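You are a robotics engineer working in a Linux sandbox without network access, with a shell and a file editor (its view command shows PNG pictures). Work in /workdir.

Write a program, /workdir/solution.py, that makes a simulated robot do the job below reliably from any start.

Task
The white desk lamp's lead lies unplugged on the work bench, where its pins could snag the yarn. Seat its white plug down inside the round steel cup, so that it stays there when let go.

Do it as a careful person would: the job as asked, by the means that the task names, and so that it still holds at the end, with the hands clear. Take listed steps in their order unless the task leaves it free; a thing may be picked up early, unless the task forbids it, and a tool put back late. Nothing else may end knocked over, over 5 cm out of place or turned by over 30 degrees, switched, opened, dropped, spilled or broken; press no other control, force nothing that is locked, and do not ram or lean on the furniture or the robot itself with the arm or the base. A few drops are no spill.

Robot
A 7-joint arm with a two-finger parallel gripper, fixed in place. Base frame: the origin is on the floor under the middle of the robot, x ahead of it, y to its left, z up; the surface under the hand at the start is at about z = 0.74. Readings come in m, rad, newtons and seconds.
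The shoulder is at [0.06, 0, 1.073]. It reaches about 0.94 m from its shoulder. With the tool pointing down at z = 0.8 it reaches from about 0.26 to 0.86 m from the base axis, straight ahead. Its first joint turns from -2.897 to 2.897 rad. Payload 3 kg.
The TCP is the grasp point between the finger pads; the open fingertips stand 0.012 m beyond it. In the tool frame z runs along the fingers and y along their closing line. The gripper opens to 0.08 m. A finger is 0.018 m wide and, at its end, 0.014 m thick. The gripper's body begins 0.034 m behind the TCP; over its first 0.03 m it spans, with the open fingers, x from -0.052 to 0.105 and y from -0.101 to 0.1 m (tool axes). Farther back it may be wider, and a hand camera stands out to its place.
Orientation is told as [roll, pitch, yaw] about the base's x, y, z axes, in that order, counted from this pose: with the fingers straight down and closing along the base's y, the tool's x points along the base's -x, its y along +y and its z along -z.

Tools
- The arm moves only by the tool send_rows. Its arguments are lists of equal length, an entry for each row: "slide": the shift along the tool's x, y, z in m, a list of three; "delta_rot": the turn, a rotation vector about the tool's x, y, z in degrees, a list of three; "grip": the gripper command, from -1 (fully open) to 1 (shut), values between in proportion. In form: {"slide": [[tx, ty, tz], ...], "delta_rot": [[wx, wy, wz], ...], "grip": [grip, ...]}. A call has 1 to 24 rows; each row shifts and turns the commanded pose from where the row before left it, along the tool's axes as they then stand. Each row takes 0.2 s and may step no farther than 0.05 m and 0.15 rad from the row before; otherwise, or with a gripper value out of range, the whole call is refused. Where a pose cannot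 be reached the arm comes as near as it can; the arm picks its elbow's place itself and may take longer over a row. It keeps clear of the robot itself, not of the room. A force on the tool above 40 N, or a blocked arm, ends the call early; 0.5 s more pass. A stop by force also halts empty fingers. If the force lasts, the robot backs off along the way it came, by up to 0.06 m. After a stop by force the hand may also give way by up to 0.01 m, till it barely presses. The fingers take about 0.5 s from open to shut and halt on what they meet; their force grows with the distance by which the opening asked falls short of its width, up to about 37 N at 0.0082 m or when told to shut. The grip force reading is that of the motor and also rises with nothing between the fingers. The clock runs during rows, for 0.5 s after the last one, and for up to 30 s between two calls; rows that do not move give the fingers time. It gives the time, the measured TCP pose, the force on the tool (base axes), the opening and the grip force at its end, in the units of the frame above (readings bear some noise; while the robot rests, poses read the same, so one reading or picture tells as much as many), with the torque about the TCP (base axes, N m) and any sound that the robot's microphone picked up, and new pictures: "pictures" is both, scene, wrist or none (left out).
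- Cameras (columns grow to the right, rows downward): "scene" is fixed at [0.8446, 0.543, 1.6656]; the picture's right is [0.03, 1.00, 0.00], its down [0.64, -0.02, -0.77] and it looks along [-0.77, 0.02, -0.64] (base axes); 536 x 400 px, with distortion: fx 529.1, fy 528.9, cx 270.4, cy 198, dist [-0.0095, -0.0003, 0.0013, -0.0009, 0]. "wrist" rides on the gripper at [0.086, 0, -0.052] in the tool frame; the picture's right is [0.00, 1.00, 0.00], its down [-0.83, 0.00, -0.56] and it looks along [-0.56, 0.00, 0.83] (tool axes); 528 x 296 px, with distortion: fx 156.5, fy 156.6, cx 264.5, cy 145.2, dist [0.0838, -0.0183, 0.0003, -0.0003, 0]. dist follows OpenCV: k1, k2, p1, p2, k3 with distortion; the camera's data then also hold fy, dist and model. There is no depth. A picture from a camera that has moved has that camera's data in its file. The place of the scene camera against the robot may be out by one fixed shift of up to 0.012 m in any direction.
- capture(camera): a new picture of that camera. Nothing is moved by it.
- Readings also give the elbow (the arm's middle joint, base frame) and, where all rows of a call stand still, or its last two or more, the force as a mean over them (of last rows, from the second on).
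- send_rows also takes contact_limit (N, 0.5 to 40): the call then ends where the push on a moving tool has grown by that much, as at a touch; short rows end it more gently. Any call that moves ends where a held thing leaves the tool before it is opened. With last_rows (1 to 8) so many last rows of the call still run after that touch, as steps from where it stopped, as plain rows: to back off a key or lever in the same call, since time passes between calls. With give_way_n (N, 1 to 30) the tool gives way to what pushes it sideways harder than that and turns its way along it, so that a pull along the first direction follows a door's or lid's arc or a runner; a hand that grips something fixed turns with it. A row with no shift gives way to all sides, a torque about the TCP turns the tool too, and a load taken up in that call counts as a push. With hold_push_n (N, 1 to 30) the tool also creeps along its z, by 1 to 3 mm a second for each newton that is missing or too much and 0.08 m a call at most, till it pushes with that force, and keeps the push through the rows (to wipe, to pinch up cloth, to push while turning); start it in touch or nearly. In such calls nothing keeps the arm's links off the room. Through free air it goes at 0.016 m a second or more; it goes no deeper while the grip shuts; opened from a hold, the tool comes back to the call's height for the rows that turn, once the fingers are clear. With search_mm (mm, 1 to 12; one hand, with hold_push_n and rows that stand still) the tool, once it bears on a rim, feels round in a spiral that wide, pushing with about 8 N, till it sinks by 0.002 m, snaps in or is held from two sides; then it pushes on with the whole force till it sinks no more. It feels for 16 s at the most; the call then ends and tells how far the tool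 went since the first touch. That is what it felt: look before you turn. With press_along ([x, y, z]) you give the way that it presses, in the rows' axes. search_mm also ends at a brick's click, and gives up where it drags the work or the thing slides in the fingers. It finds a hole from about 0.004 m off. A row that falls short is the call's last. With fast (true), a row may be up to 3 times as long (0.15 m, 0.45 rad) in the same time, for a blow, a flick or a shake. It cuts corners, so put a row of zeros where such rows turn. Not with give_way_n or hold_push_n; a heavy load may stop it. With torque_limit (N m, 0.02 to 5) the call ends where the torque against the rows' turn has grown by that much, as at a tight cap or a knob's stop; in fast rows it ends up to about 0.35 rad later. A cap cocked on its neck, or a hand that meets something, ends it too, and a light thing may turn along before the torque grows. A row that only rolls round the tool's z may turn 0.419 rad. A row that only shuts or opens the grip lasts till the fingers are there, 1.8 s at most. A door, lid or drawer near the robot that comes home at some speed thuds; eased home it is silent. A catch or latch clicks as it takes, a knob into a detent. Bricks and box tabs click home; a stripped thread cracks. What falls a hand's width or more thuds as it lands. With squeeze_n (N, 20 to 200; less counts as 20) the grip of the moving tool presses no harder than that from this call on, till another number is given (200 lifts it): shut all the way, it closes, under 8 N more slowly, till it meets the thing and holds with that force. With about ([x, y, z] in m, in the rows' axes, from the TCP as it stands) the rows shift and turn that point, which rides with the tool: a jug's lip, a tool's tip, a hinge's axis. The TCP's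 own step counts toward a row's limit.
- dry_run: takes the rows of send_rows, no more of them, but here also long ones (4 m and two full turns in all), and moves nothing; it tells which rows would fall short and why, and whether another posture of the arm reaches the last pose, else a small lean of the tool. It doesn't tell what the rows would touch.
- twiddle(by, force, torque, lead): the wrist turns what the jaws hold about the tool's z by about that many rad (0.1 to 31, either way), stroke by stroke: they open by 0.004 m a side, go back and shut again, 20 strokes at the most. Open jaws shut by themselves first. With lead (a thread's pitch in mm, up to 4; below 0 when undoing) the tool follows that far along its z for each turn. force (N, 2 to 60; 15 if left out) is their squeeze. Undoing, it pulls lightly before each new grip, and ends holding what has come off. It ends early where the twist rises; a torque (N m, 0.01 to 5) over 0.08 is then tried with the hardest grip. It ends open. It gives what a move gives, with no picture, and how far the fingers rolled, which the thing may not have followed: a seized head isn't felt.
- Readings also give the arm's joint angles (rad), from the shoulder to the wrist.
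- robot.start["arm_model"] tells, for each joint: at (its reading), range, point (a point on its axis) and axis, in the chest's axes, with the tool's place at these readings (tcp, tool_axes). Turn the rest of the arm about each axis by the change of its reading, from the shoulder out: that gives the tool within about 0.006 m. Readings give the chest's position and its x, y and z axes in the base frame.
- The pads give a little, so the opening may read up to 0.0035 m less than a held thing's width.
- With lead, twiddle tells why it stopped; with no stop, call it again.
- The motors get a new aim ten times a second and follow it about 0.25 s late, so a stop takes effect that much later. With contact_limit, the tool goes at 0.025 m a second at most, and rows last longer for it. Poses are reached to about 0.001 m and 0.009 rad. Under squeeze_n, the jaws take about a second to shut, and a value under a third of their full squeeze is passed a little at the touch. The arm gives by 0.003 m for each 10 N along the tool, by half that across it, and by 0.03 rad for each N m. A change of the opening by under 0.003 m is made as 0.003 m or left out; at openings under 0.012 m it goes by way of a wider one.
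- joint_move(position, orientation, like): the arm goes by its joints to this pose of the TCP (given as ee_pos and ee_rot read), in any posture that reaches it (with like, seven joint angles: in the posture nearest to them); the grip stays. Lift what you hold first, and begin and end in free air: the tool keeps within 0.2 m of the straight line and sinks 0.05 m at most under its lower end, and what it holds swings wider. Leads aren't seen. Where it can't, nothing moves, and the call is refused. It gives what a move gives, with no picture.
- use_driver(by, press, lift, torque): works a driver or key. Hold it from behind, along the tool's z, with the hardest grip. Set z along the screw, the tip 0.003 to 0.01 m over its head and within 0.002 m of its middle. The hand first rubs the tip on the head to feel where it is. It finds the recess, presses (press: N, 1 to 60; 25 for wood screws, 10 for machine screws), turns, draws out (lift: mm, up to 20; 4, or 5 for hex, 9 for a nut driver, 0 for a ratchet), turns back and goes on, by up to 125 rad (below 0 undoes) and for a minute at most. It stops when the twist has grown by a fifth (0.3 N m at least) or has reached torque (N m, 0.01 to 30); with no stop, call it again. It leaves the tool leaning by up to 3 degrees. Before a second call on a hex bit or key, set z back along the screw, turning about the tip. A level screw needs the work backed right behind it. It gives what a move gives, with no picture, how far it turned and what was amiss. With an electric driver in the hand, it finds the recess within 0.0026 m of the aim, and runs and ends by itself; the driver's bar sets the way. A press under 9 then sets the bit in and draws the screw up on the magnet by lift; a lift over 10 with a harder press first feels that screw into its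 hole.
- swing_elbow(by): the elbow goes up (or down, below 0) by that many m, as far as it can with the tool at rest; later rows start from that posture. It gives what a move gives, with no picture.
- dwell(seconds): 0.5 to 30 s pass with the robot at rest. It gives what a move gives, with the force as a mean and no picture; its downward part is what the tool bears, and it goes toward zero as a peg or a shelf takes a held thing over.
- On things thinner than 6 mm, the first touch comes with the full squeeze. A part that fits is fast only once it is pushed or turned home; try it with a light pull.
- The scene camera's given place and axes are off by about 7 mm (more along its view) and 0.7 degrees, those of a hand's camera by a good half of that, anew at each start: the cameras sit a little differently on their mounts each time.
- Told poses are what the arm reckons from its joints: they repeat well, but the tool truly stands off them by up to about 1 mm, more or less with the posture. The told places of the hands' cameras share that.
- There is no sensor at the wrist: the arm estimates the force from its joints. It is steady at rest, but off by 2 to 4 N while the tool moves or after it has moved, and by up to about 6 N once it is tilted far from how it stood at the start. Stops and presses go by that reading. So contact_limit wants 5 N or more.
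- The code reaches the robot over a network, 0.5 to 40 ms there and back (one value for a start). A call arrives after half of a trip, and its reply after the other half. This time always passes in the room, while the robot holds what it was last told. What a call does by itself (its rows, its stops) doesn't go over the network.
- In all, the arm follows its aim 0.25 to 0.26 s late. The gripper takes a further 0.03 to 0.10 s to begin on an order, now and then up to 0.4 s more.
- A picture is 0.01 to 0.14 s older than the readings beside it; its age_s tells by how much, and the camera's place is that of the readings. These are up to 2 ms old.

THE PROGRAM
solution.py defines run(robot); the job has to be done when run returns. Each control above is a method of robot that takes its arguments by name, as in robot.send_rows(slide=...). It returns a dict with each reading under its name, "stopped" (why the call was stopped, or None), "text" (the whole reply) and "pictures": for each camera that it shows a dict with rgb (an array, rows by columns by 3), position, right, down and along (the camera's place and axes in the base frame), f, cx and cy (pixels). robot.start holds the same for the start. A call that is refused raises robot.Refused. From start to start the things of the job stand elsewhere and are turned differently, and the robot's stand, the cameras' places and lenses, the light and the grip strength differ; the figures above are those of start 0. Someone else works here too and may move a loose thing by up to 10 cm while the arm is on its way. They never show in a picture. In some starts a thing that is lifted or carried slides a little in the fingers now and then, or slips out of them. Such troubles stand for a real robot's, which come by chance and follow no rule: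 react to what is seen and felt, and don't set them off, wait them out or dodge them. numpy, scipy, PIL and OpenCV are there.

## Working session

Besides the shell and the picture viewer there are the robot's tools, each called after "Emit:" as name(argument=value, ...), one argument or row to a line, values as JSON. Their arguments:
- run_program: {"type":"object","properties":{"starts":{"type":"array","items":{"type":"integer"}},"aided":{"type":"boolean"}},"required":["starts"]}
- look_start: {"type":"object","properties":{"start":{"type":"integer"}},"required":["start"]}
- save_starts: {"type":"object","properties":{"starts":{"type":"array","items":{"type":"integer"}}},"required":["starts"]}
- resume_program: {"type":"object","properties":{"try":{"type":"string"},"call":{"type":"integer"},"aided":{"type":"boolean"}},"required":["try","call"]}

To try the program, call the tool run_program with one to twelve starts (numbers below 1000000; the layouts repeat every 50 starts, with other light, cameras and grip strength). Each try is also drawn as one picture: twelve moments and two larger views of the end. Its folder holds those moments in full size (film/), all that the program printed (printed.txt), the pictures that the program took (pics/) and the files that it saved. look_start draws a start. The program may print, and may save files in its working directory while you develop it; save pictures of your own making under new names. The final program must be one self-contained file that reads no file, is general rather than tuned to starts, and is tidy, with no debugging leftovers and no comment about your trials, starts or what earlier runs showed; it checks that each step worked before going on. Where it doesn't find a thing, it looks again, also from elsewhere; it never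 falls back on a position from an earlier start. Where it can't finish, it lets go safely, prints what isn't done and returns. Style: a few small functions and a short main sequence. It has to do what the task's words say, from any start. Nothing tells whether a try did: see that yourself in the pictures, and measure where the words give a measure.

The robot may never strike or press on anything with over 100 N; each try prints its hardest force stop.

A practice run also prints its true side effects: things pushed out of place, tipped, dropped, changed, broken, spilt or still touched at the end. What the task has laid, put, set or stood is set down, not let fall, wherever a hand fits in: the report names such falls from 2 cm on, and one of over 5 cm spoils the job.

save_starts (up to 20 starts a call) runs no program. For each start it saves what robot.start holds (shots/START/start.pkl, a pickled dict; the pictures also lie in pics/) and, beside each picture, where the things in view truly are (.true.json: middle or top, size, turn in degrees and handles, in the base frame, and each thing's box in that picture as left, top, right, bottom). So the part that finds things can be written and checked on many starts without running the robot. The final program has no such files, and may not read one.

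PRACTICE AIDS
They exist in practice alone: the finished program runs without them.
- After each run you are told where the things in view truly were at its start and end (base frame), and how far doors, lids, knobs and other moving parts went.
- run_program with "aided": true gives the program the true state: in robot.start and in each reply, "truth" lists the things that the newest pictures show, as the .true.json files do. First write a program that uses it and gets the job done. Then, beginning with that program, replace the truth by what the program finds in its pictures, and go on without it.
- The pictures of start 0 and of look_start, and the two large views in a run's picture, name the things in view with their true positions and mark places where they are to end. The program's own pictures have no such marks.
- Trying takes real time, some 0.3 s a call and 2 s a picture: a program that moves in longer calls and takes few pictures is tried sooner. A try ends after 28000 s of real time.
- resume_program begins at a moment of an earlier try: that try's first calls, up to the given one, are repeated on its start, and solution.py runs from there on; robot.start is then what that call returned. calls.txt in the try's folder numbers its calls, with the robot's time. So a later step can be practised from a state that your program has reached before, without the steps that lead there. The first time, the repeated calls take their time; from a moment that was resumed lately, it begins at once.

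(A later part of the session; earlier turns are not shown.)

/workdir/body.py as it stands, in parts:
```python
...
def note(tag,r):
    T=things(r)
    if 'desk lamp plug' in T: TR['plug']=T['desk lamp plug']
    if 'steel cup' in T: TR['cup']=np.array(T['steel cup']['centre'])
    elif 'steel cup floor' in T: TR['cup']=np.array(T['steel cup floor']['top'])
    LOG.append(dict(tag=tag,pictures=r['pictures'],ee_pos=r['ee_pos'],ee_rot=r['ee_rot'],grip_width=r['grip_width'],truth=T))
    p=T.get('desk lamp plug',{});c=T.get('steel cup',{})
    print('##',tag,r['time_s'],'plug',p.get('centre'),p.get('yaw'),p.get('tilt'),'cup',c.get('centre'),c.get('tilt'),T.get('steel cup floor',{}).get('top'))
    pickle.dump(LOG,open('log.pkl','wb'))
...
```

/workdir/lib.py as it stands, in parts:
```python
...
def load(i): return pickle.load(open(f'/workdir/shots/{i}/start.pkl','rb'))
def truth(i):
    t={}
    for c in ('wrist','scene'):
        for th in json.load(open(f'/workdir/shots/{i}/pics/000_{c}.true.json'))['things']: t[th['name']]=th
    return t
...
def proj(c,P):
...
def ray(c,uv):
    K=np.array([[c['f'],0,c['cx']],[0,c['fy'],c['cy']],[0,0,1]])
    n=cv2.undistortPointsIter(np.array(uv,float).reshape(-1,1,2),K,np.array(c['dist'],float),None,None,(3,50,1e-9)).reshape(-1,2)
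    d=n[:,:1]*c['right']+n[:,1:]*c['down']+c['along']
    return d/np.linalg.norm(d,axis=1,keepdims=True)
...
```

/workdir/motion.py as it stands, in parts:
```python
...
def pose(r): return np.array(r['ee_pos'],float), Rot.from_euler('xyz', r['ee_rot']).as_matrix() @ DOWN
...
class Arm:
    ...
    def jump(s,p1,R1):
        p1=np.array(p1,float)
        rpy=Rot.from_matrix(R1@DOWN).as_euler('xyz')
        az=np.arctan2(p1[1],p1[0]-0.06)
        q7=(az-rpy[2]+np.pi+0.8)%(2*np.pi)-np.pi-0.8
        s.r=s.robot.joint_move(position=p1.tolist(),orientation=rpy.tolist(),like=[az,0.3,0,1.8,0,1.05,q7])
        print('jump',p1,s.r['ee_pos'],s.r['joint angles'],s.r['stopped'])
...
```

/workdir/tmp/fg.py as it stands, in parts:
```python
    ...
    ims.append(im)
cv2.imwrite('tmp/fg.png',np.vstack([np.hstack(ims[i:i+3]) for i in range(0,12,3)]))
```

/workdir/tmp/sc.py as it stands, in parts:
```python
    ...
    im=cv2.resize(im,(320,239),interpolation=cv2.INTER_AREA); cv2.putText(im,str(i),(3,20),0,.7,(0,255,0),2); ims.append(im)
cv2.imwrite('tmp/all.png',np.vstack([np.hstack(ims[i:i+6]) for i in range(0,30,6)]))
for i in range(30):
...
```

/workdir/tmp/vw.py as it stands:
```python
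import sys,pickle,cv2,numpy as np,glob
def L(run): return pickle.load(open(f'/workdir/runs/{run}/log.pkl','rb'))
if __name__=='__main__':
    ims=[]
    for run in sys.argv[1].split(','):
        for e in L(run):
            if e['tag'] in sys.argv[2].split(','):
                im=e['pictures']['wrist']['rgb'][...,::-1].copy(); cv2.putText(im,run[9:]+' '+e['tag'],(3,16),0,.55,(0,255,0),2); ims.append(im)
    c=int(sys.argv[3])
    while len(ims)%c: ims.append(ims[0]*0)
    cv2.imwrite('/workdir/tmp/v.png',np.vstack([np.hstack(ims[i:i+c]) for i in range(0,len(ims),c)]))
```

View /workdir/tmp/v.png

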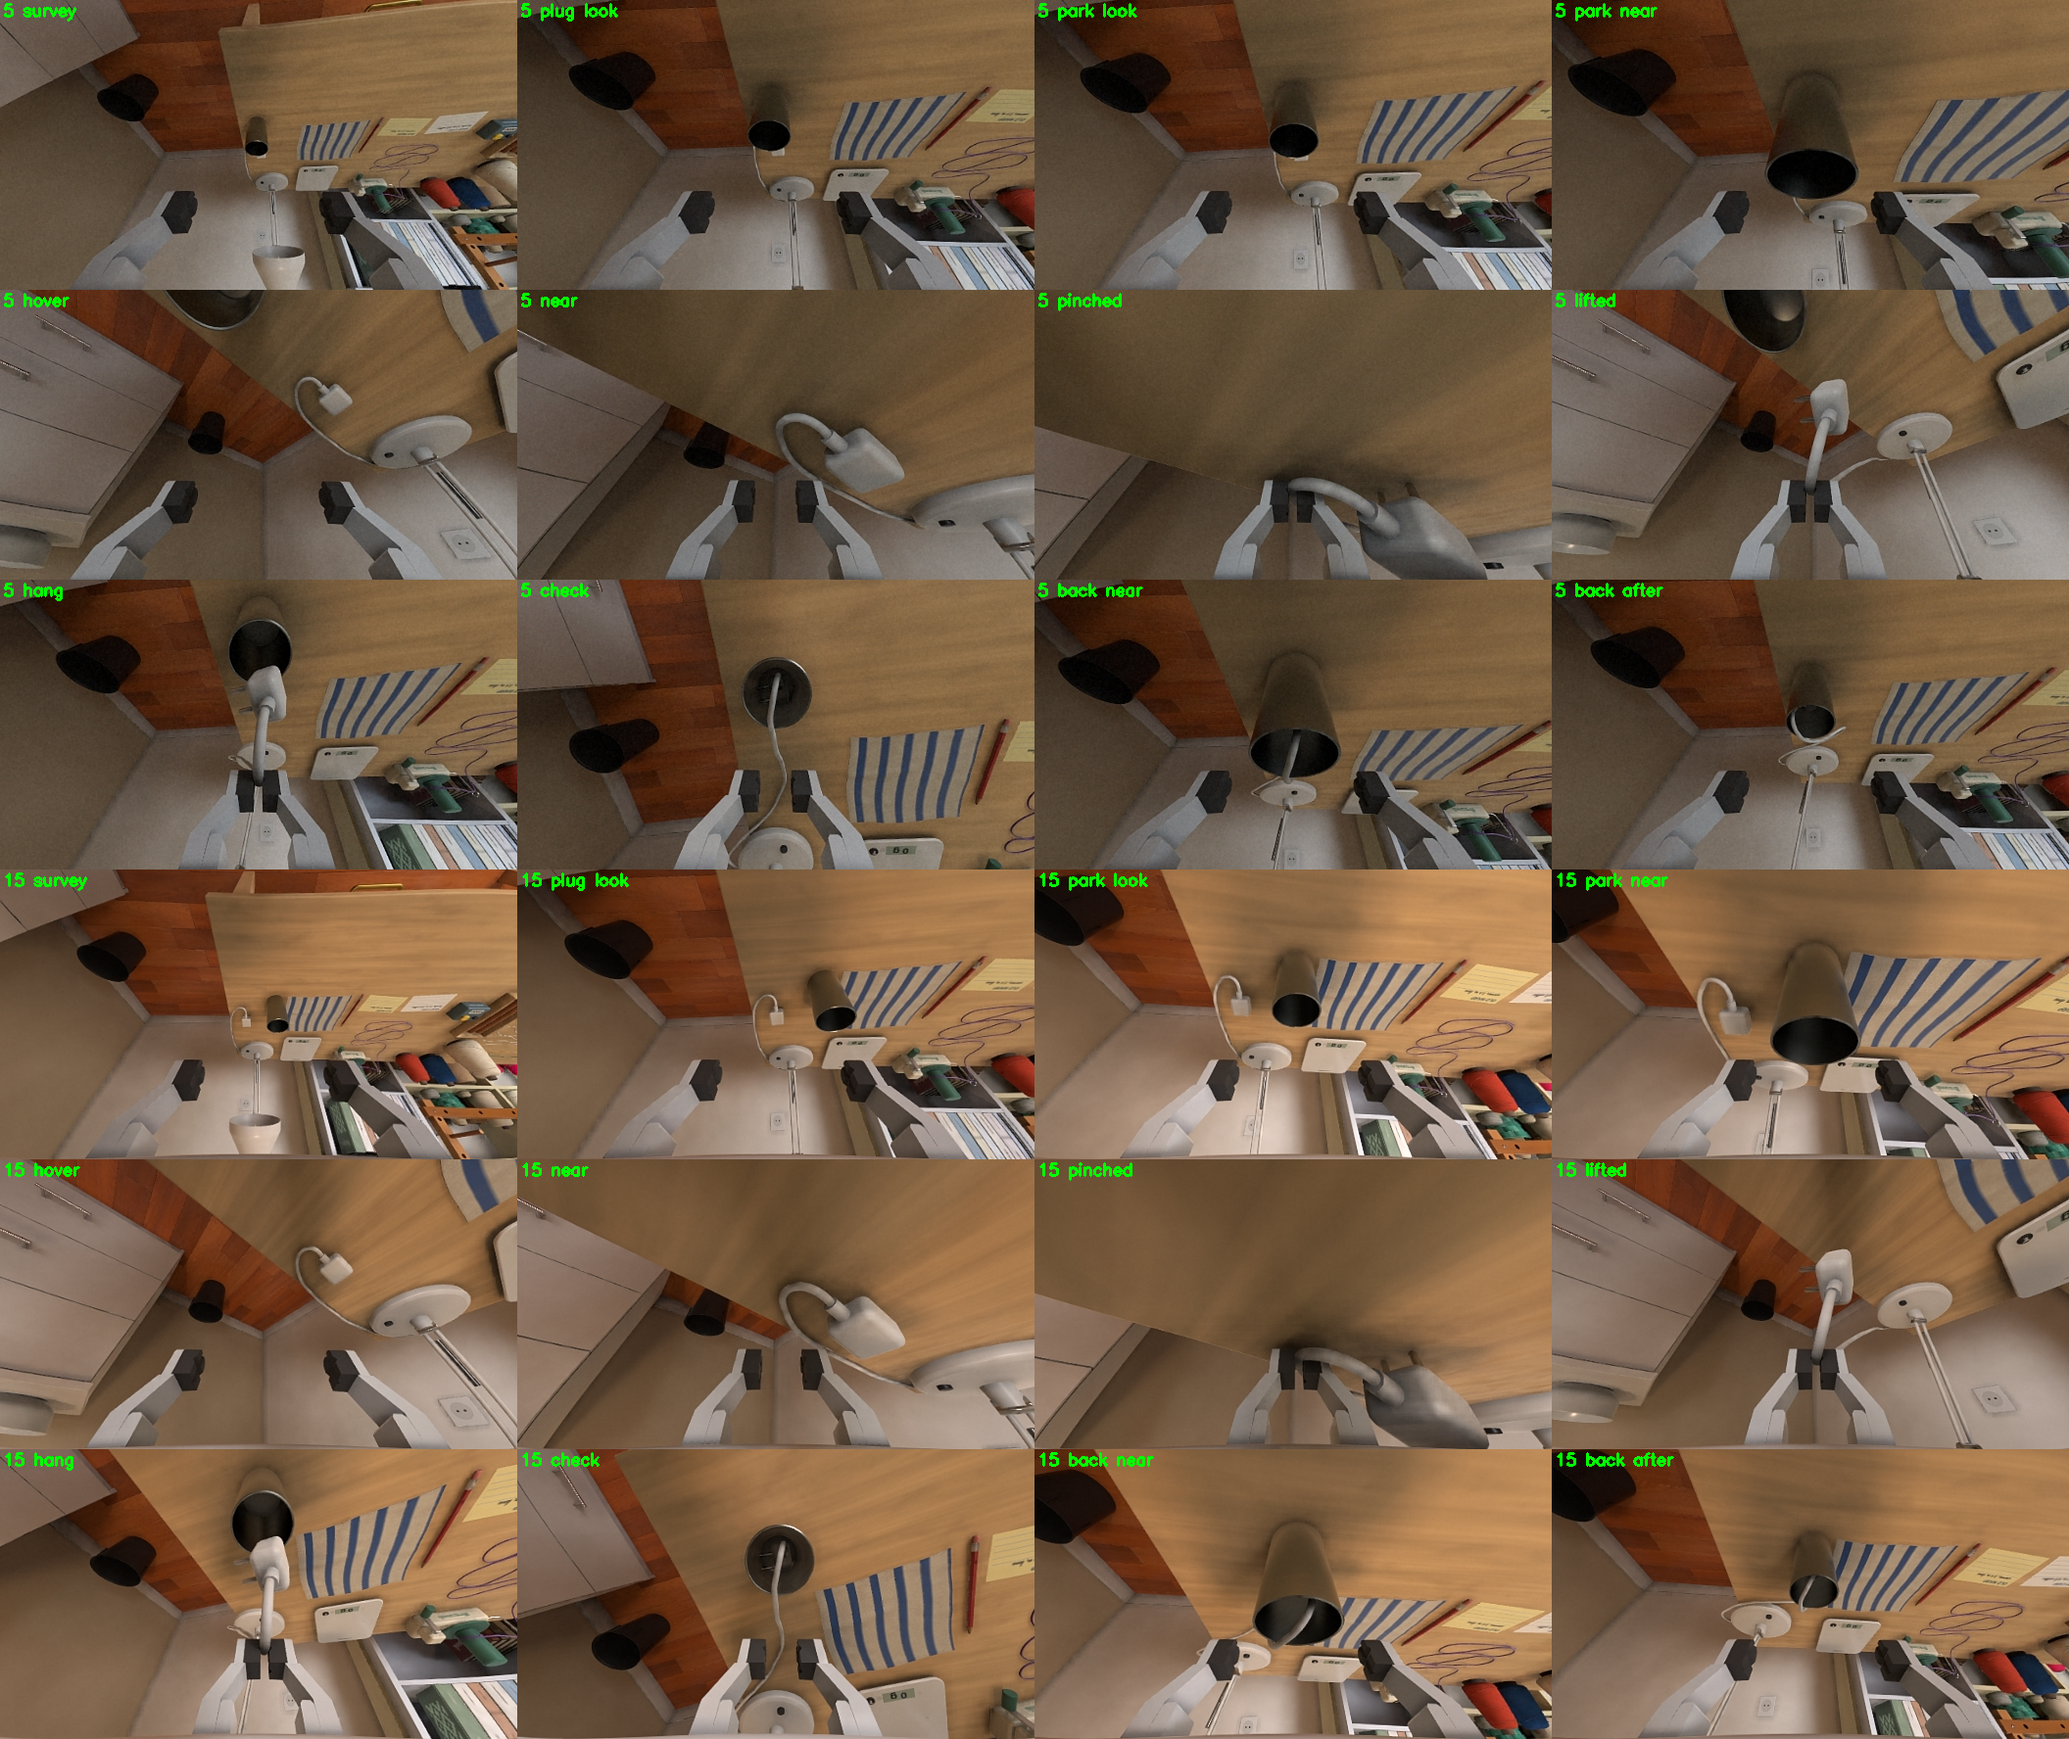

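Emit:
save_starts(
  starts=[50,51,52,53,54,55,56,57,58,59,60,61,62,63,64,65,66,67,68,69],
)

```text
shots/50: start.pkl, pics/000_scene.true.json, pics/000_wrist.true.json
shots/51: start.pkl, pics/000_scene.true.json, pics/000_wrist.true.json
shots/52: start.pkl, pics/000_scene.true.json, pics/000_wrist.true.json
shots/53: start.pkl, pics/000_scene.true.json, pics/000_wrist.true.json
shots/54: start.pkl, pics/000_scene.true.json, pics/000_wrist.true.json
shots/55: start.pkl, pics/000_scene.true.json, pics/000_wrist.true.json
shots/56: start.pkl, pics/000_scene.true.json, pics/000_wrist.true.json
shots/57: start.pkl, pics/000_scene.true.json, pics/000_wrist.true.json
shots/58: start.pkl, pics/000_scene.true.json, pics/000_wrist.true.json
shots/59: start.pkl, pics/000_scene.true.json, pics/000_wrist.true.json
shots/60: start.pkl, pics/000_scene.true.json, pics/000_wrist.true.json
shots/61: start.pkl, pics/000_scene.true.json, pics/000_wrist.true.json
shots/62: start.pkl, pics/000_scene.true.json, pics/000_wrist.true.json
shots/63: start.pkl, pics/000_scene.true.json, pics/000_wrist.true.json
shots/64: start.pkl, pics/000_scene.true.json, pics/000_wrist.true.json
shots/65: start.pkl, pics/000_scene.true.json, pics/000_wrist.true.json
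shots/66: start.pkl, pics/000_scene.true.json, pics/000_wrist.true.json
shots/67: start.pkl, pics/000_scene.true.json, pics/000_wrist.true.json
shots/68: start.pkl, pics/000_scene.true.json, pics/000_wrist.true.json
shots/69: start.pkl, pics/000_scene.true.json, pics/000_wrist.true.json
```

Emit:
save_starts(
  starts=[70,71,72,73,74,75,76,77,78,79,100,101,102,104,105,108,111,113,114,127],
)

```text
shots/70: start.pkl, pics/000_scene.true.json, pics/000_wrist.true.json
shots/71: start.pkl, pics/000_scene.true.json, pics/000_wrist.true.json
shots/72: start.pkl, pics/000_scene.true.json, pics/000_wrist.true.json
shots/73: start.pkl, pics/000_scene.true.json, pics/000_wrist.true.json
shots/74: start.pkl, pics/000_scene.true.json, pics/000_wrist.true.json
shots/75: start.pkl, pics/000_scene.true.json, pics/000_wrist.true.json
shots/76: start.pkl, pics/000_scene.true.json, pics/000_wrist.true.json
shots/77: start.pkl, pics/000_scene.true.json, pics/000_wrist.true.json
shots/78: start.pkl, pics/000_scene.true.json, pics/000_wrist.true.json
shots/79: start.pkl, pics/000_scene.true.json, pics/000_wrist.true.json
shots/100: start.pkl, pics/000_scene.true.json, pics/000_wrist.true.json
shots/101: start.pkl, pics/000_scene.true.json, pics/000_wrist.true.json
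shots/102: start.pkl, pics/000_scene.true.json, pics/000_wrist.true.json
shots/104: start.pkl, pics/000_scene.true.json, pics/000_wrist.true.json
shots/105: start.pkl, pics/000_scene.true.json, pics/000_wrist.true.json
shots/108: start.pkl, pics/000_scene.true.json, pics/000_wrist.true.json
shots/111: start.pkl, pics/000_scene.true.json, pics/000_wrist.true.json
shots/113: start.pkl, pics/000_scene.true.json, pics/000_wrist.true.json
shots/114: start.pkl, pics/000_scene.true.json, pics/000_wrist.true.json
shots/127: start.pkl, pics/000_scene.true.json, pics/000_wrist.true.json
```

```bash
cd /workdir && cat > tmp/col.py <<'E'
import sys,os; sys.path.insert(0,'/workdir')
from lib import *
ids=sorted(int(x) for x in os.listdir('shots'))
ims=[];rows=[]
for i in ids:
    s=load(i); t=truth(i); c=s['pictures']['scene']
    if 'desk lamp plug' not in t: print(i,'no plug'); continue
    P=np.array(t['desk lamp plug']['centre']); B=np.radians(t['desk lamp plug']['yaw']-2); B=np.array([[np.cos(B),-np.sin(B),0],[np.sin(B),np.cos(B),0],[0,0,1]])
    X,Y=np.meshgrid(np.arange(-.36,.12,.002),np.arange(.36,-.4,-.002))
    uv=proj(c,P+np.stack([X,Y,X*0],-1)@B.T).astype(np.float32)
    im=cv2.remap(c['rgb'],uv[...,0],uv[...,1],cv2.INTER_LINEAR)
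    f=im.astype(float)+4; w=np.log(f[...,0]/f[...,2]); g=np.log(f[...,1]/np.sqrt(f[...,0]*f[...,2]))
    m=(X>-.25)&(X<0)&(Y<-.15)&(Y>-.35)&(im.sum(2)>0); pl=(abs(X)<.04)&(abs(Y)<.04)
    k=np.argsort(w[pl])[:150]
    rows.append([i,*np.percentile(w[m],[10,50,90]),np.median(g[m]),np.median(f[...,0][m]),np.median(w[pl][k]),np.median(g[pl][k]),np.median(f[...,0][pl][k])])
    if len(ims)<40:
        im=im[...,::-1].copy(); cv2.putText(im,str(i),(3,20),0,.7,(0,255,0),2); ims.append(im)
rows=np.array(rows); print(np.round(np.percentile(rows,[0,5,50,95,100],axis=0),2))
cv2.imwrite('tmp/all.png',np.vstack([np.hstack(ims[i:i+8]) for i in range(0,32,8)]))
E
python3 tmp/col.py
```

```text
[[  0.     0.46   0.5    0.53   0.05 101.    -0.08  -0.01  16.  ]
 [  3.45   0.53   0.63   0.66   0.05 109.35   0.1   -0.   139.7 ]
 [ 54.5    0.65   0.71   0.76   0.07 140.     0.19   0.01 166.  ]
 [109.65   0.75   0.79   0.87   0.09 169.75   0.28   0.03 196.28]
 [127.     0.83   0.85   0.89   0.09 180.     0.41   0.07 212.  ]]
```

View /workdir/tmp/all.png

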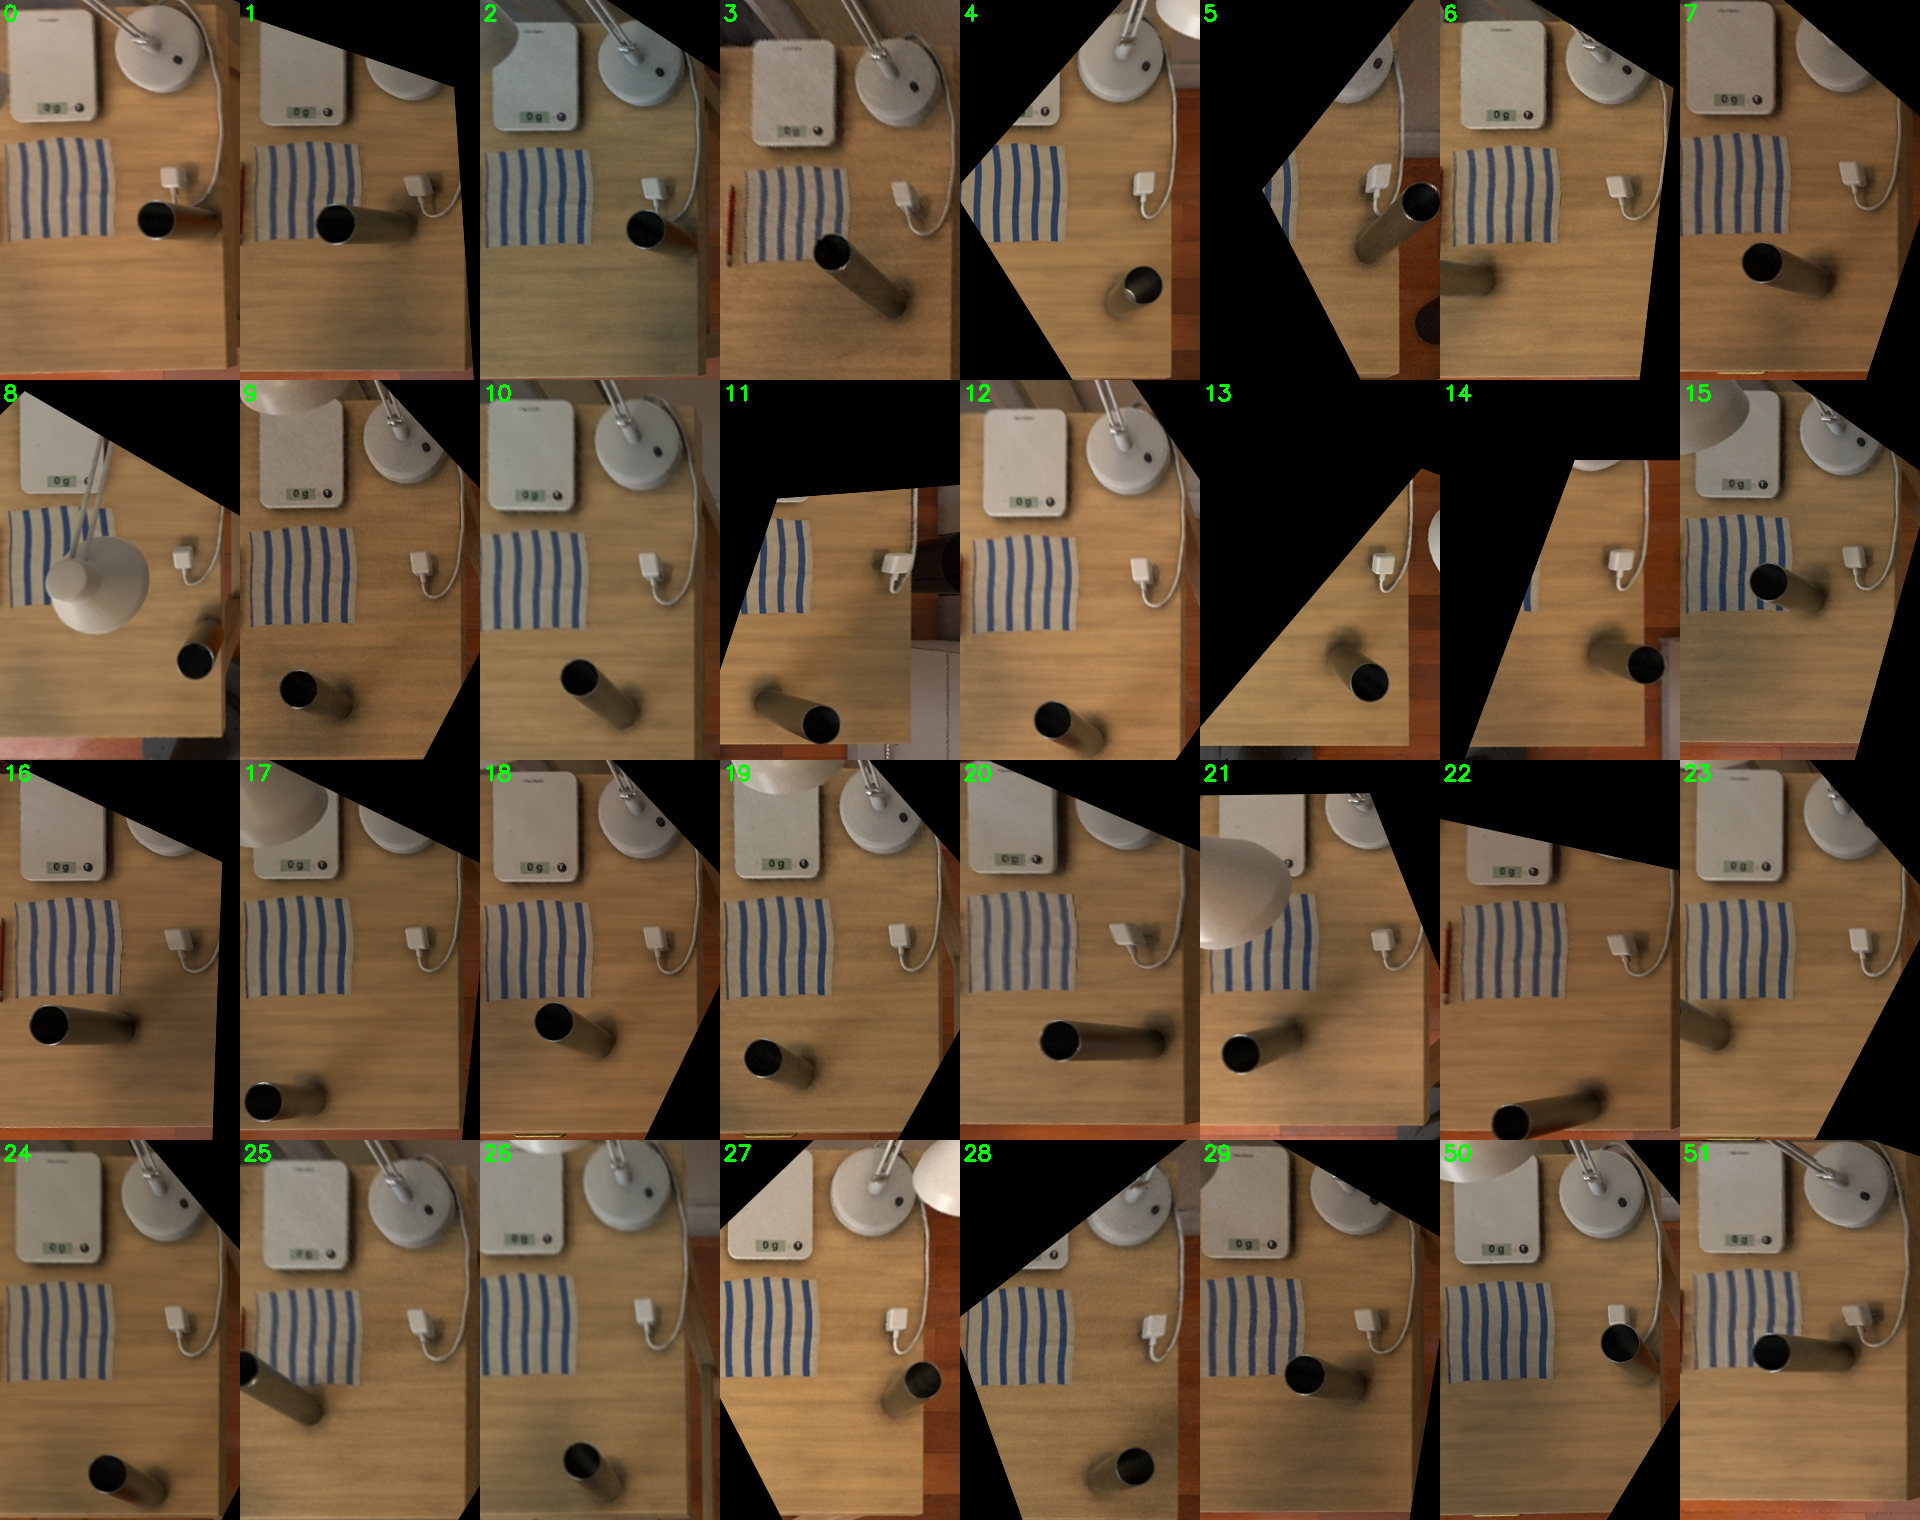

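```bash
cd /workdir && cat > tmp/fg2.py <<'E'
import sys,os; sys.path.insert(0,'/workdir'); sys.path.insert(0,'/workdir/tmp')
from lib import *
from motion import *
from vw import L
for e in L('016_start5')[:8]:
    c=e['pictures']['wrist']; p,R=pose(e); print(np.round(R.T@(c['position']-p),4),np.round(R.T@c['along'],4),c.get('age_s'))
s=load(1); c=s['pictures']['wrist']
im=cv2.resize(c['rgb'][185:250,150:380,::-1],None,fx=8,fy=8,interpolation=cv2.INTER_CUBIC)
for x in range(150,380,10): cv2.line(im,((x-150)*8+4,0),((x-150)*8+4,12),(0,255,0)); cv2.putText(im,str(x),((x-150)*8-10,26),0,.45,(0,255,0))
for y in range(190,250,10): cv2.line(im,(900,(y-185)*8+4),(930,(y-185)*8+4),(0,255,0)); cv2.putText(im,str(y),(935,(y-185)*8+8),0,.45,(0,255,0))
cv2.imwrite('tmp/fg.png',im)
E
python3 tmp/fg2.py
```

```text
[ 0.0862  0.0007 -0.052 ] [-0.5621  0.0014  0.8271] 0.117
[ 0.0854 -0.0003 -0.0519] [-0.5639  0.0008  0.8258] 0.136
[ 0.0856 -0.0002 -0.0521] [-0.5638  0.0008  0.8258] 0.109
[ 0.0856  0.0001 -0.052 ] [-0.5634  0.0008  0.8262] 0.136
[ 0.0856  0.     -0.052 ] [-0.5639  0.0011  0.8258] 0.132
[ 0.0857 -0.0002 -0.0517] [-0.5638  0.0023  0.8259] 0.127
[ 0.0857  0.0003 -0.0517] [-0.5642 -0.      0.8256] 0.133
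[ 0.0859  0.0006 -0.0519] [-0.5637  0.0002  0.826 ] 0.116
```

View /workdir/tmp/fg.png

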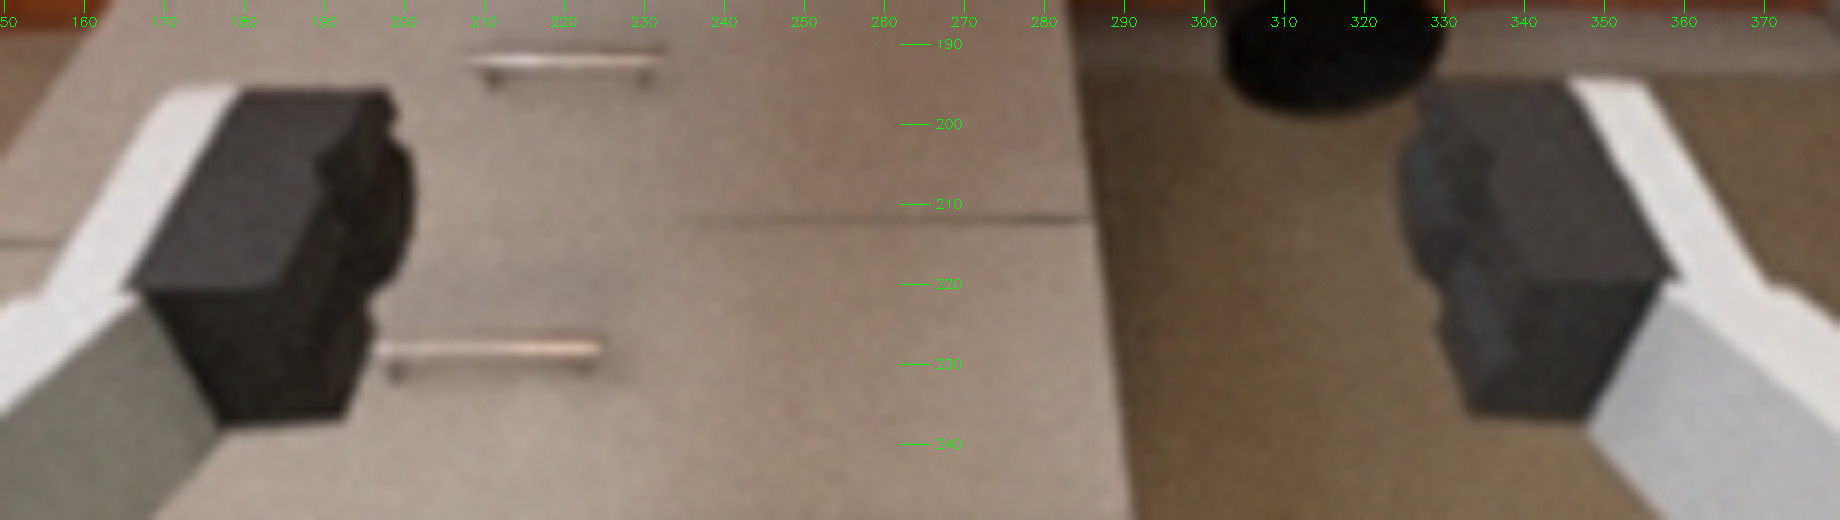

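```bash
cd /workdir && mkdir -p dev && cat > dev/vis.py <<'E'
import cv2
import numpy as np
from scipy import ndimage
from scipy.spatial.transform import Rotation

UP = np.array([0.0, 0.0, 1.0])
DOWN = np.diag([-1.0, 1.0, -1.0])
BENCH = 0.74
RIM = BENCH + 0.115
MOUTH = 0.033
FINGERTIP = np.array([[9, 50, 12], [9, 40, 12], [0, 40, 6], [-9, 42, -9], [-9, 51, -9], [9, 51, -9]]) / 1000

def unit(v):
    return v / np.linalg.norm(v, axis=-1, keepdims=True)

def level(angle):
    angle = np.asarray(angle, float)
    return np.stack([np.cos(angle), np.sin(angle), 0 * angle], -1)

def pose_of(reply):
    return np.array(reply["ee_pos"], float), Rotation.from_euler("xyz", reply["ee_rot"]).as_matrix() @ DOWN

class View:
    def __init__(self, shot, shift=0.0):
        self.eye = np.array(shot["position"], float) + shift
        self.axes = np.array([shot["right"], shot["down"], shot["along"]], float)
        self.lens = np.array([[shot["f"], 0, shot["cx"]], [0, shot["fy"], shot["cy"]], [0, 0, 1]], float)
        self.dist = np.array(shot["dist"], float)
        red, green, blue = np.log(cv2.GaussianBlur(np.float32(shot["rgb"]), (0, 0), 0.6) + 8).transpose(2, 0, 1)
        self.light = (red + green + blue) / 3
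        self.warmth = red - blue
        self.tint = green - (red + blue) / 2

    def pixels(self, points):
        local = (points - self.eye) @ self.axes.T
        xy = local[..., :2] / np.maximum(local[..., 2:], 1e-3)
        r2 = np.minimum((xy ** 2).sum(-1, keepdims=True), 4.0)
        return xy * (1 + self.dist[0] * r2 + self.dist[1] * r2 ** 2) * self.lens.diagonal()[:2] + self.lens[:2, 2]

    def at(self, layer, points, outside=np.nan):
        uv = self.pixels(points)
        return ndimage.map_coordinates(layer, [uv[..., 1], uv[..., 0]], order=1, cval=outside)

def climb(score, start, span, finest, axes):
    best = np.array(start, float)
    while span / 5 >= finest / 2:
        ticks = np.linspace(-span, span, 11)
        trial = best + np.stack(np.meshgrid(*[ticks] * len(axes)), -1).reshape(-1, len(axes)) @ axes
        values = score(trial)
        best, span = trial[np.argmax(values)], span / 3
    return best, values.max()

def mount_error(replies, TIP=None):
    TIP = FINGERTIP if TIP is None else TIP
    share = np.linspace(0.15, 0.85, 5)[:, None, None]
    sides = np.roll(TIP, -1, 0) - TIP
    edge = (TIP + share * sides).reshape(-1, 3)
    sight = edge - [0.086, 0, -0.052]
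    out = unit(np.cross(np.tile(sides, (5, 1)), sight))
    out *= np.sign(np.sum(out * (edge - TIP.mean(0)), -1, keepdims=True))
    edge, out = (np.vstack([v, v * [1, -1, 1]]) for v in (edge, out))
    looks = [(View(r["pictures"]["wrist"]), *pose_of(r)) for r in replies]
    def contrast(shifts):
        total = 0
        for view, tcp, axes in looks:
            inner, outer = (view.at(view.light, tcp + (edge + d * out - shifts[:, None]) @ axes.T) for d in (-0.0012, 0.0012))
            total = total + np.tanh(outer - inner).mean(-1)
        return total / len(looks)
    return climb(contrast, np.zeros(3), 0.01, 0.0002, np.eye(3))
E
cat > tmp/fg3.py <<'E'
import sys,os; sys.path[:0]=['/workdir','/workdir/tmp','/workdir/dev']
from lib import *
import vis
from vis import *
s=load(1); c=s['pictures']['wrist']; p,R=pose_of(s)
left=np.array([(179.5,195.7),(198,195.7),(201.3,208),(192.5,236.8),(177,238),(165.5,220.5)])
right=np.array([(345.7,194.6),(327,194.7),(324.2,207),(333,236.2),(348,237),(359.5,219)])
def outline(off):
    o=R.T@(c['position']-p)+off; out=[]
    for px in (left,right):
        d=ray(c,px)@R; pts=[]
        for k,(ax,v) in enumerate([(0,.009),(0,.009),(0,0),(0,-.009),(0,-.009),(0,.009)]):
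            pts.append(o+d[k]*(v-o[ax])/d[k][ax])
        out.append(np.array(pts))
    return (out[1]+out[0]*[1,-1,1])/2
ids=sorted(int(x) for x in os.listdir('shots')); S=[load(i) for i in ids]
off=np.zeros(3)
for it in range(3):
    T=outline(off)
    res=[mount_error([s],T) for s in S]; E=np.array([r[0] for r in res]); V=np.array([r[1] for r in res])
    print(np.round(T*1000,1).tolist()); print(E.mean(0),E.std(0),abs(E).max(0),np.sort(V)[:6],res[1][0],off)
    off=res[1][0]-E.mean(0)
T=outline(off);print(np.round(T*1000,1).tolist())
E
time python3 tmp/fg3.py
```

```text
[[9.0, 48.8, 9.4], [9.0, 38.0, 9.1], [0.0, 37.5, 7.3], [-9.0, 40.1, -4.7], [-9.0, 48.5, -5.0], [9.0, 48.9, -5.3]]
[-0.0013  0.0002  0.0012] [0.0035 0.0026 0.0043] [0.0096 0.0076 0.0144] [0.3297 0.4736 0.491  0.4929 0.4944 0.5091] [-0.0002  0.0018  0.0002] [0. 0. 0.]
[[9.0, 49.5, 9.4], [9.0, 38.6, 9.1], [0.0, 37.9, 7.0], [-9.0, 40.6, -5.1], [-9.0, 49.0, -5.4], [9.0, 49.6, -5.6]]
[-0.0002  0.0002  0.0002] [0.0036 0.0026 0.0043] [0.0087 0.0069 0.0142] [0.3563 0.4733 0.4908 0.4925 0.494  0.5084] [ 0.0009  0.0018 -0.0007] [ 0.0011  0.0016 -0.001 ]
[[9.0, 49.5, 9.4], [9.0, 38.6, 9.1], [-0.0, 38.0, 7.1], [-9.0, 40.6, -5.1], [-9.0, 49.0, -5.3], [9.0, 49.6, -5.5]]
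[-0.0002  0.0002  0.0003] [0.0036 0.0026 0.0044] [0.0084 0.0069 0.0142] [0.3578 0.4733 0.4905 0.4918 0.493  0.5082] [ 0.0009  0.0018 -0.0007] [ 0.0011  0.0016 -0.0009]
[[9.0, 49.4, 9.3], [9.0, 38.6, 9.0], [0.0, 37.9, 7.0], [-9.0, 40.6, -5.2], [-9.0, 49.0, -5.4], [9.0, 49.6, -5.6]]
real	0m14.300s
user	0m11.333s
sys	0m3.048s
```

```bash
cd /workdir && python3 - <<'E'
import re
s=open('dev/vis.py').read()
s=re.sub(r'FINGERTIP = .*', 'FINGERTIP = np.array([[9, 49.4, 9.3], [9, 38.6, 9], [0, 37.9, 7], [-9, 40.6, -5.2], [-9, 49, -5.4], [9, 49.6, -5.6]]) / 1000', s)
s+='''
def wood_warmth(view, around):
    points = around * [1, 1, 0] + BENCH * UP + np.linspace(0.02, 0.25, 12)[:, None, None] * level(np.arange(60) * np.pi / 30)
    warmth, tint = view.at(view.warmth, points), view.at(view.tint, points)
    woody = (tint > 0.035) & (warmth > 0.4) & (warmth < 1.0)
    return np.median(warmth[woody]) if woody.sum() > 30 else 0.65

def rim_contrast(view, centres, gap, count=24, r=MOUTH):
    ring = level(np.arange(count) * 2 * np.pi / count)
    inner, outer = (view.at(view.light, centres[:, None] + (r + d) * ring) for d in (-gap, gap))
    return np.nan_to_num(np.tanh(outer - inner) * (inner < np.log(90))).mean(-1)

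def find_cup(view, near, reach):
    ticks = np.arange(-reach, reach, 0.005)
    grid = np.stack([*np.meshgrid(near[0] + ticks, near[1] + ticks)], -1).reshape(-1, 2)
    grid = np.column_stack([grid, np.full(len(grid), RIM)])
    score = rim_contrast(view, grid, 0.007)
    out=[]
    for _ in range(4):
        best = grid[np.argmax(score)]; s=score.max()
        score[np.linalg.norm(grid - best, axis=1) < 0.04] = -1
        best, sharp = climb(lambda c: rim_contrast(view, c, 0.002, 60), best, 0.008, 0.0003, np.eye(3)[:2])
        ring = best * [1, 1, 0] + BENCH * UP + 0.055 * level(np.arange(36) * np.pi / 18)
        w=view.at(view.warmth, ring); t=view.at(view.tint,ring)
        wood=np.mean((abs(w-wood_warmth(view,best))<0.15)&(t>0.035))
        out.append((best,s,sharp,wood))
    return out
'''
open('dev/vis.py','w').write(s)
E
cat > tmp/cup1.py <<'E'
import sys,os,glob; sys.path[:0]=['/workdir','/workdir/tmp','/workdir/dev']
from lib import *
from vis import *
from vw import L
def cupof(T): 
    return np.array(T['steel cup']['centre'] if 'steel cup' in T else T['steel cup floor']['top'] if 'steel cup floor' in T else [np.nan]*3)
for run in sorted(glob.glob('runs/016_*')):
    log=L(run[5:]); E,v=mount_error(log[:3]); print(run,E*1000,v,[np.round(mount_error([e])[0]*1000,1) for e in log[:3]])
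    for e in log[1:]:
        if 'wrist' not in e['pictures'] or e['tag'] in('hover','near','pinched','lifted','park moved','back moved'): continue
        C=cupof(e['truth'])
        if np.isnan(C[0]): continue
        p,R=pose_of(e); o=[]
        for sh in (0*E,E):
            o.append(find_cup(View(e['pictures']['wrist'],R@sh),C,0.3))
        print('  %-10s'%e['tag'],np.round((o[0][0][0]-C)[:2]*1000,1),np.round((o[1][0][0]-C)[:2]*1000,1),np.round(o[1][0][1:],2),np.round(o[1][1][1:],2))
E
time python3 tmp/cup1.py
```

```text
runs/016_start0 [-9.3333 -1.5556  3.7778] 0.65327096 [array([-8.7, -0.4,  4.2]), array([-9.3, -1.8,  3.8]), array([-9.1, -2. ,  4.2])]
  survey     [-1.1 -9.3] [ 1.1 -1.4] [0.85 0.63 0.67] [0.58 0.31 0.  ]
  plug look  [-1.2 -7.5] [0.4 0.5] [0.85 0.79 0.69] [0.7  0.28 0.  ]
  park look  [-2.  -7.5] [0.6 0.5] [0.87 0.86 0.56] [0.46 0.25 0.  ]
  park near  [-2.7 -5.7] [-0.2  1.4] [0.83 0.8  0.67] [0.39 0.17 0.56]
  park after [-3.  -8.2] [-0.5 -0.4] [0.88 0.85 0.89] [0.49 0.24 0.31]
  hang       [-3.2 -8.8] [ 0.2 -1.1] [0.59 0.63 0.42] [0.49 0.26 0.  ]
  z0.970     [-3.  -8.4] [-0.4  0.9] [0.54 0.61 0.42] [0.46 0.23 0.  ]
  z0.955     [-3.4 -8. ] [-1.4  1.1] [0.63 0.66 0.42] [0.42 0.23 0.  ]
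  z0.940     [-3.4 -8. ] [-0.5  0.7] [0.67 0.68 0.53] [0.47 0.23 0.17]
  z0.925     [-2.9 -7.9] [-0.2  0.9] [0.71 0.82 0.58] [0.51 0.29 0.5 ]
  z0.910     [-3.6 -7.3] [-1.1  1.2] [0.77 0.76 0.53] [0.49 0.22 0.19]
  z0.875     [-3.2 -7. ] [-1.1  1.6] [0.68 0.68 0.83] [0.4  0.2  0.14]
  check      [ -2.  -10.3] [-1.1  0.4] [0.63 0.53 0.  ] [0.43 0.24 0.  ]
  back look  [-2.2 -8.4] [-0.4 -0.4] [0.67 0.69 0.92] [0.48 0.27 0.17]
  back near  [-2.3 -6.3] [-0.7  1.2] [0.72 0.75 1.  ] [0.39 0.22 0.67]
  back after [-1.3 -8.2] [ 0.3 -0.2] [0.65 0.6  0.56] [0.46 0.21 0.81]
runs/016_start1 [ 0.4444  1.3333 -0.6667] 0.6963299 [array([ 0.9,  1.8, -0.7]), array([ 0.2,  0.9, -0.4]), array([-0.2,  1.1, -0.4])]
  survey     [ 3.  -8.4] [ 1.6 -8. ] [0.75 0.38 1.  ] [0.34 0.17 0.  ]
  plug look  [ 1.6 -1.6] [ 0.2 -2. ] [0.88 0.62 1.  ] [0.66 0.27 0.  ]
  park look  [ 1.4 -2. ] [ 0.  -2.2] [0.9  0.77 1.  ] [0.48 0.21 0.22]
  park near  [ 1.1 -0.7] [-0.2 -0.5] [0.89 0.84 1.  ] [0.34 0.14 0.14]
  park after [ 0.7 -2.2] [-0.7 -2.5] [0.89 0.74 1.  ] [0.48 0.19 0.  ]
  hang       [ 0.7 -1.6] [-0.7 -1.8] [0.67 0.66 0.5 ] [0.48 0.24 0.  ]
  z0.970     [ 0.7 -1.3] [-0.6 -1.3] [0.61 0.61 0.69] [0.45 0.23 0.25]
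  z0.955     [ 0.5 -1.2] [-0.7 -1.6] [0.58 0.64 0.69] [0.4  0.23 0.36]
  z0.940     [ 0.2 -1.1] [-1.3 -0.9] [0.64 0.65 0.69] [0.48 0.21 0.61]
  z0.925     [-5.9  5.7] [-7.2  5.7] [0.63 0.66 0.78] [0.54 0.3  0.44]
  z0.910     [ 0.7 -0.9] [-0.5 -0.4] [0.79 0.78 0.78] [0.53 0.23 0.19]
  z0.875     [ 0.9 -2. ] [-0.4 -1.1] [0.72 0.69 1.  ] [0.37 0.16 0.42]
  check      [ 0.2 -1.1] [-1.2 -0.9] [0.68 0.59 0.36] [0.45 0.23 0.  ]
  back look  [ 1.1 -1.4] [-0.2 -1.6] [0.69 0.63 1.  ] [0.48 0.19 0.  ]
  back near  [ 1.1 -1.3] [-0.4 -1.1] [0.74 0.73 1.  ] [0.44 0.21 0.14]
  back after [ 1.1 -2. ] [-0.5 -2.7] [0.65 0.61 1.  ] [0.48 0.23 0.25]
runs/016_start15 [ 1.3333 -4.     -1.7778] 0.704257 [array([ 1.1, -4.2, -1.8]), array([ 1.8, -4. , -1.8]), array([ 1.6, -4. , -1.8])]
  survey     [-3.  -1.8] [ 0.7 -1.6] [0.89 0.6  0.78] [0.29 0.11 1.  ]
  plug look  [-3.2  0.2] [-0.4  0. ] [0.89 0.78 0.83] [0.54 0.28 0.  ]
  park look  [-3.9 -0.2] [ 0.2 -0.2] [0.91 0.87 0.78] [0.45 0.18 0.28]
  park near  [-3.4 -0.6] [0.9 0.9] [0.89 0.85 0.81] [0.4  0.21 0.11]
  park after [-3.8 -1.3] [ 0.2 -1.1] [0.88 0.84 1.  ] [0.47 0.19 0.  ]
  hang       [-3.9  2. ] [-0.4 -0.4] [0.65 0.66 0.53] [0.49 0.24 0.36]
  z0.970     [-3.9  2.7] [-0.7  0.7] [0.62 0.62 0.69] [0.43 0.22 0.47]
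  z0.955     [-4.6  2.8] [-1.1  0.9] [0.59 0.66 0.72] [0.43 0.21 0.58]
  z0.940     [-4.1  2.8] [-0.7  0.7] [0.68 0.69 0.75] [0.53 0.21 0.58]
  z0.925     [-7.2 10.2] [-3.9  8.4] [0.62 0.69 0.78] [0.55 0.24 0.81]
  z0.910     [-3.8  2.7] [-0.5  1.4] [0.76 0.78 0.78] [0.57 0.31 0.83]
  z0.875     [-4.1  1.4] [0.4 0.2] [0.7  0.73 1.  ] [0.42 0.19 0.42]
  check      [-4.3  1.6] [-1.4  0.5] [0.68 0.58 0.33] [0.45 0.23 0.36]
  back look  [-3.8 -0.4] [ 0.2 -0.2] [0.7 0.7 1. ] [0.47 0.19 0.  ]
  back near  [-3.9 -0.5] [0.7 0.7] [0.74 0.75 1.  ] [0.5  0.22 0.39]
  back after [-3.4  0. ] [0.7 0. ] [0.64 0.67 0.78] [0.42 0.16 0.31]
runs/016_start2 [0.4444 0.     6.2222] 0.73023564 [array([0. , 0.2, 6.2]), array([0.4, 0. , 6.2]), array([0.9, 0. , 6.4])]
  survey     [0.2 3.9] [-1.2 -3. ] [0.82 0.46 0.67] [0.62 0.31 0.  ]
  plug look  [1.3 5.5] [-0.7  0.4] [0.85 0.75 0.69] [0.54 0.27 0.  ]
  park look  [1.3 5.2] [0.  0.2] [0.87 0.82 0.67] [0.46 0.2  1.  ]
  park near  [5.3 9.1] [0.5 3. ] [0.83 0.79 0.67] [0.43 0.15 0.81]
  park after [0.7 3.6] [ 0.  -1.8] [0.88 0.78 1.  ] [0.47 0.22 0.33]
  hang       [0.2 1.8] [-0.4 -0. ] [0.67 0.66 0.5 ] [0.5  0.25 0.  ]
  z0.970     [-0.2  2.1] [-0.2  0.9] [0.6  0.6  0.69] [0.43 0.23 0.  ]
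  z0.955     [0.2 2.7] [-0.4  0.7] [0.57 0.64 0.69] [0.44 0.23 0.14]
  z0.940     [0.7 2.1] [0.2 1. ] [0.65 0.67 0.72] [0.41 0.22 0.19]
  z0.925     [0.  3.6] [-0.4  0.7] [0.69 0.76 0.72] [0.56 0.26 0.47]
  z0.910     [1.6 2.3] [-0.4  1.2] [0.77 0.78 0.72] [0.52 0.27 0.19]
  z0.875     [-5.  10.9] [0.2 0.7] [0.68 0.66 1.  ] [0.52 0.2  0.08]
  check      [0.5 1.3] [-1.1  1.1] [0.67 0.57 0.33] [0.42 0.23 0.  ]
  back look  [1.1 6.1] [0.7 0.4] [0.69 0.68 1.  ] [0.47 0.21 0.31]
  back near  [-3.7 12.5] [0.2 2.5] [0.76 0.74 1.  ] [0.41 0.18 0.  ]
  back after [0.3 3. ] [-0.6 -2. ] [0.57 0.54 0.64] [0.46 0.2  0.89]
runs/016_start5 [0.2222 0.4444 0.    ] 0.7212593 [array([-0.4,  0. ,  0. ]), array([-0. ,  0.9,  0.2]), array([0.2, 0.7, 0.4])]
  survey     [1.4 0.2] [0.9 0. ] [0.94 0.68 0.94] [0.55 0.31 0.  ]
  plug look  [-0.6  2.7] [-1.1  2.5] [0.93 0.89 0.86] [0.6  0.31 0.  ]
  park look  [0.2 2.1] [-0.2  1.8] [0.94 0.92 0.92] [0.47 0.21 0.25]
  park near  [0.  2.5] [-0.5  2.1] [0.91 0.83 0.92] [0.43 0.19 0.64]
  park after [ 0.4 -0.9] [-0.2 -1.1] [0.88 0.85 1.  ] [0.51 0.23 0.36]
  hang       [-0.2  0.5] [-0.7  0.3] [0.66 0.67 0.53] [0.52 0.27 0.  ]
  z0.970     [-0.2  0.9] [-0.7  0.7] [0.63 0.63 0.64] [0.47 0.25 0.  ]
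  z0.955     [0.2 1.1] [-0.3  0.9] [0.6  0.67 0.72] [0.46 0.22 0.  ]
  z0.940     [-0.2  0.5] [-0.5  0.3] [0.69 0.67 0.64] [0.5  0.2  0.58]
  z0.925     [-7.3  7. ] [-7.9  6.8] [0.64 0.69 0.75] [0.54 0.31 0.44]
  z0.910     [-0.5  0.9] [-0.9  0.5] [0.81 0.8  0.75] [0.49 0.23 0.03]
  z0.875     [0.9 0.9] [0.5 0.5] [0.7  0.67 0.97] [0.43 0.19 0.25]
  check      [-0.2  1.6] [-0.7  1.4] [0.7  0.57 0.31] [0.46 0.25 0.  ]
  back look  [ 0.4 -0. ] [-0.2 -0.2] [0.69 0.73 0.97] [0.48 0.2  0.31]
  back near  [0.5 0.7] [0.  0.6] [0.75 0.76 1.  ] [0.41 0.21 0.44]
  back after [0.2 1.2] [-0.2  0.9] [0.61 0.66 0.92] [0.46 0.2  0.67]
runs/016_start6 [0.4444 0.2222 4.8889] 0.63766134 [array([1.3, 0.4, 5.1]), array([0.4, 0.2, 4.7]), array([0.2, 0.2, 4.7])]
  survey     [2.  3.2] [ 2.3 -0.9] [0.9  0.51 1.  ] [0.36 0.15 0.89]
  plug look  [-2.8  7.1] [-0.2  0.4] [0.4  0.34 0.86] [0.33 0.17 0.97]
  hang       [0.9 0.4] [0.2 0.4] [0.68 0.66 0.5 ] [0.42 0.21 1.  ]
  z0.970     [1.2 0.9] [0.5 0.2] [0.62 0.6  0.64] [0.4 0.2 1. ]
  z0.955     [2.2 0.2] [0.4 0.2] [0.64 0.67 0.64] [0.37 0.19 1.  ]
  z0.940     [2.  0.5] [0.7 0.7] [0.69 0.68 0.64] [0.35 0.19 0.5 ]
  z0.925     [7.8 8.8] [5.9 7.9] [0.64 0.68 0.75] [0.45 0.24 0.17]
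  z0.910     [4.1 1.2] [1.4 1.1] [0.77 0.77 0.69] [0.47 0.19 0.  ]
  z0.875     [ 3.8 -0.5] [0.2 0.2] [0.74 0.72 1.  ] [0.48 0.17 0.17]
  check      [2.  0.7] [-0.4  0.5] [0.71 0.61 0.39] [0.55 0.3  0.97]
real	0m19.043s
user	0m16.976s
sys	0m1.766s
```

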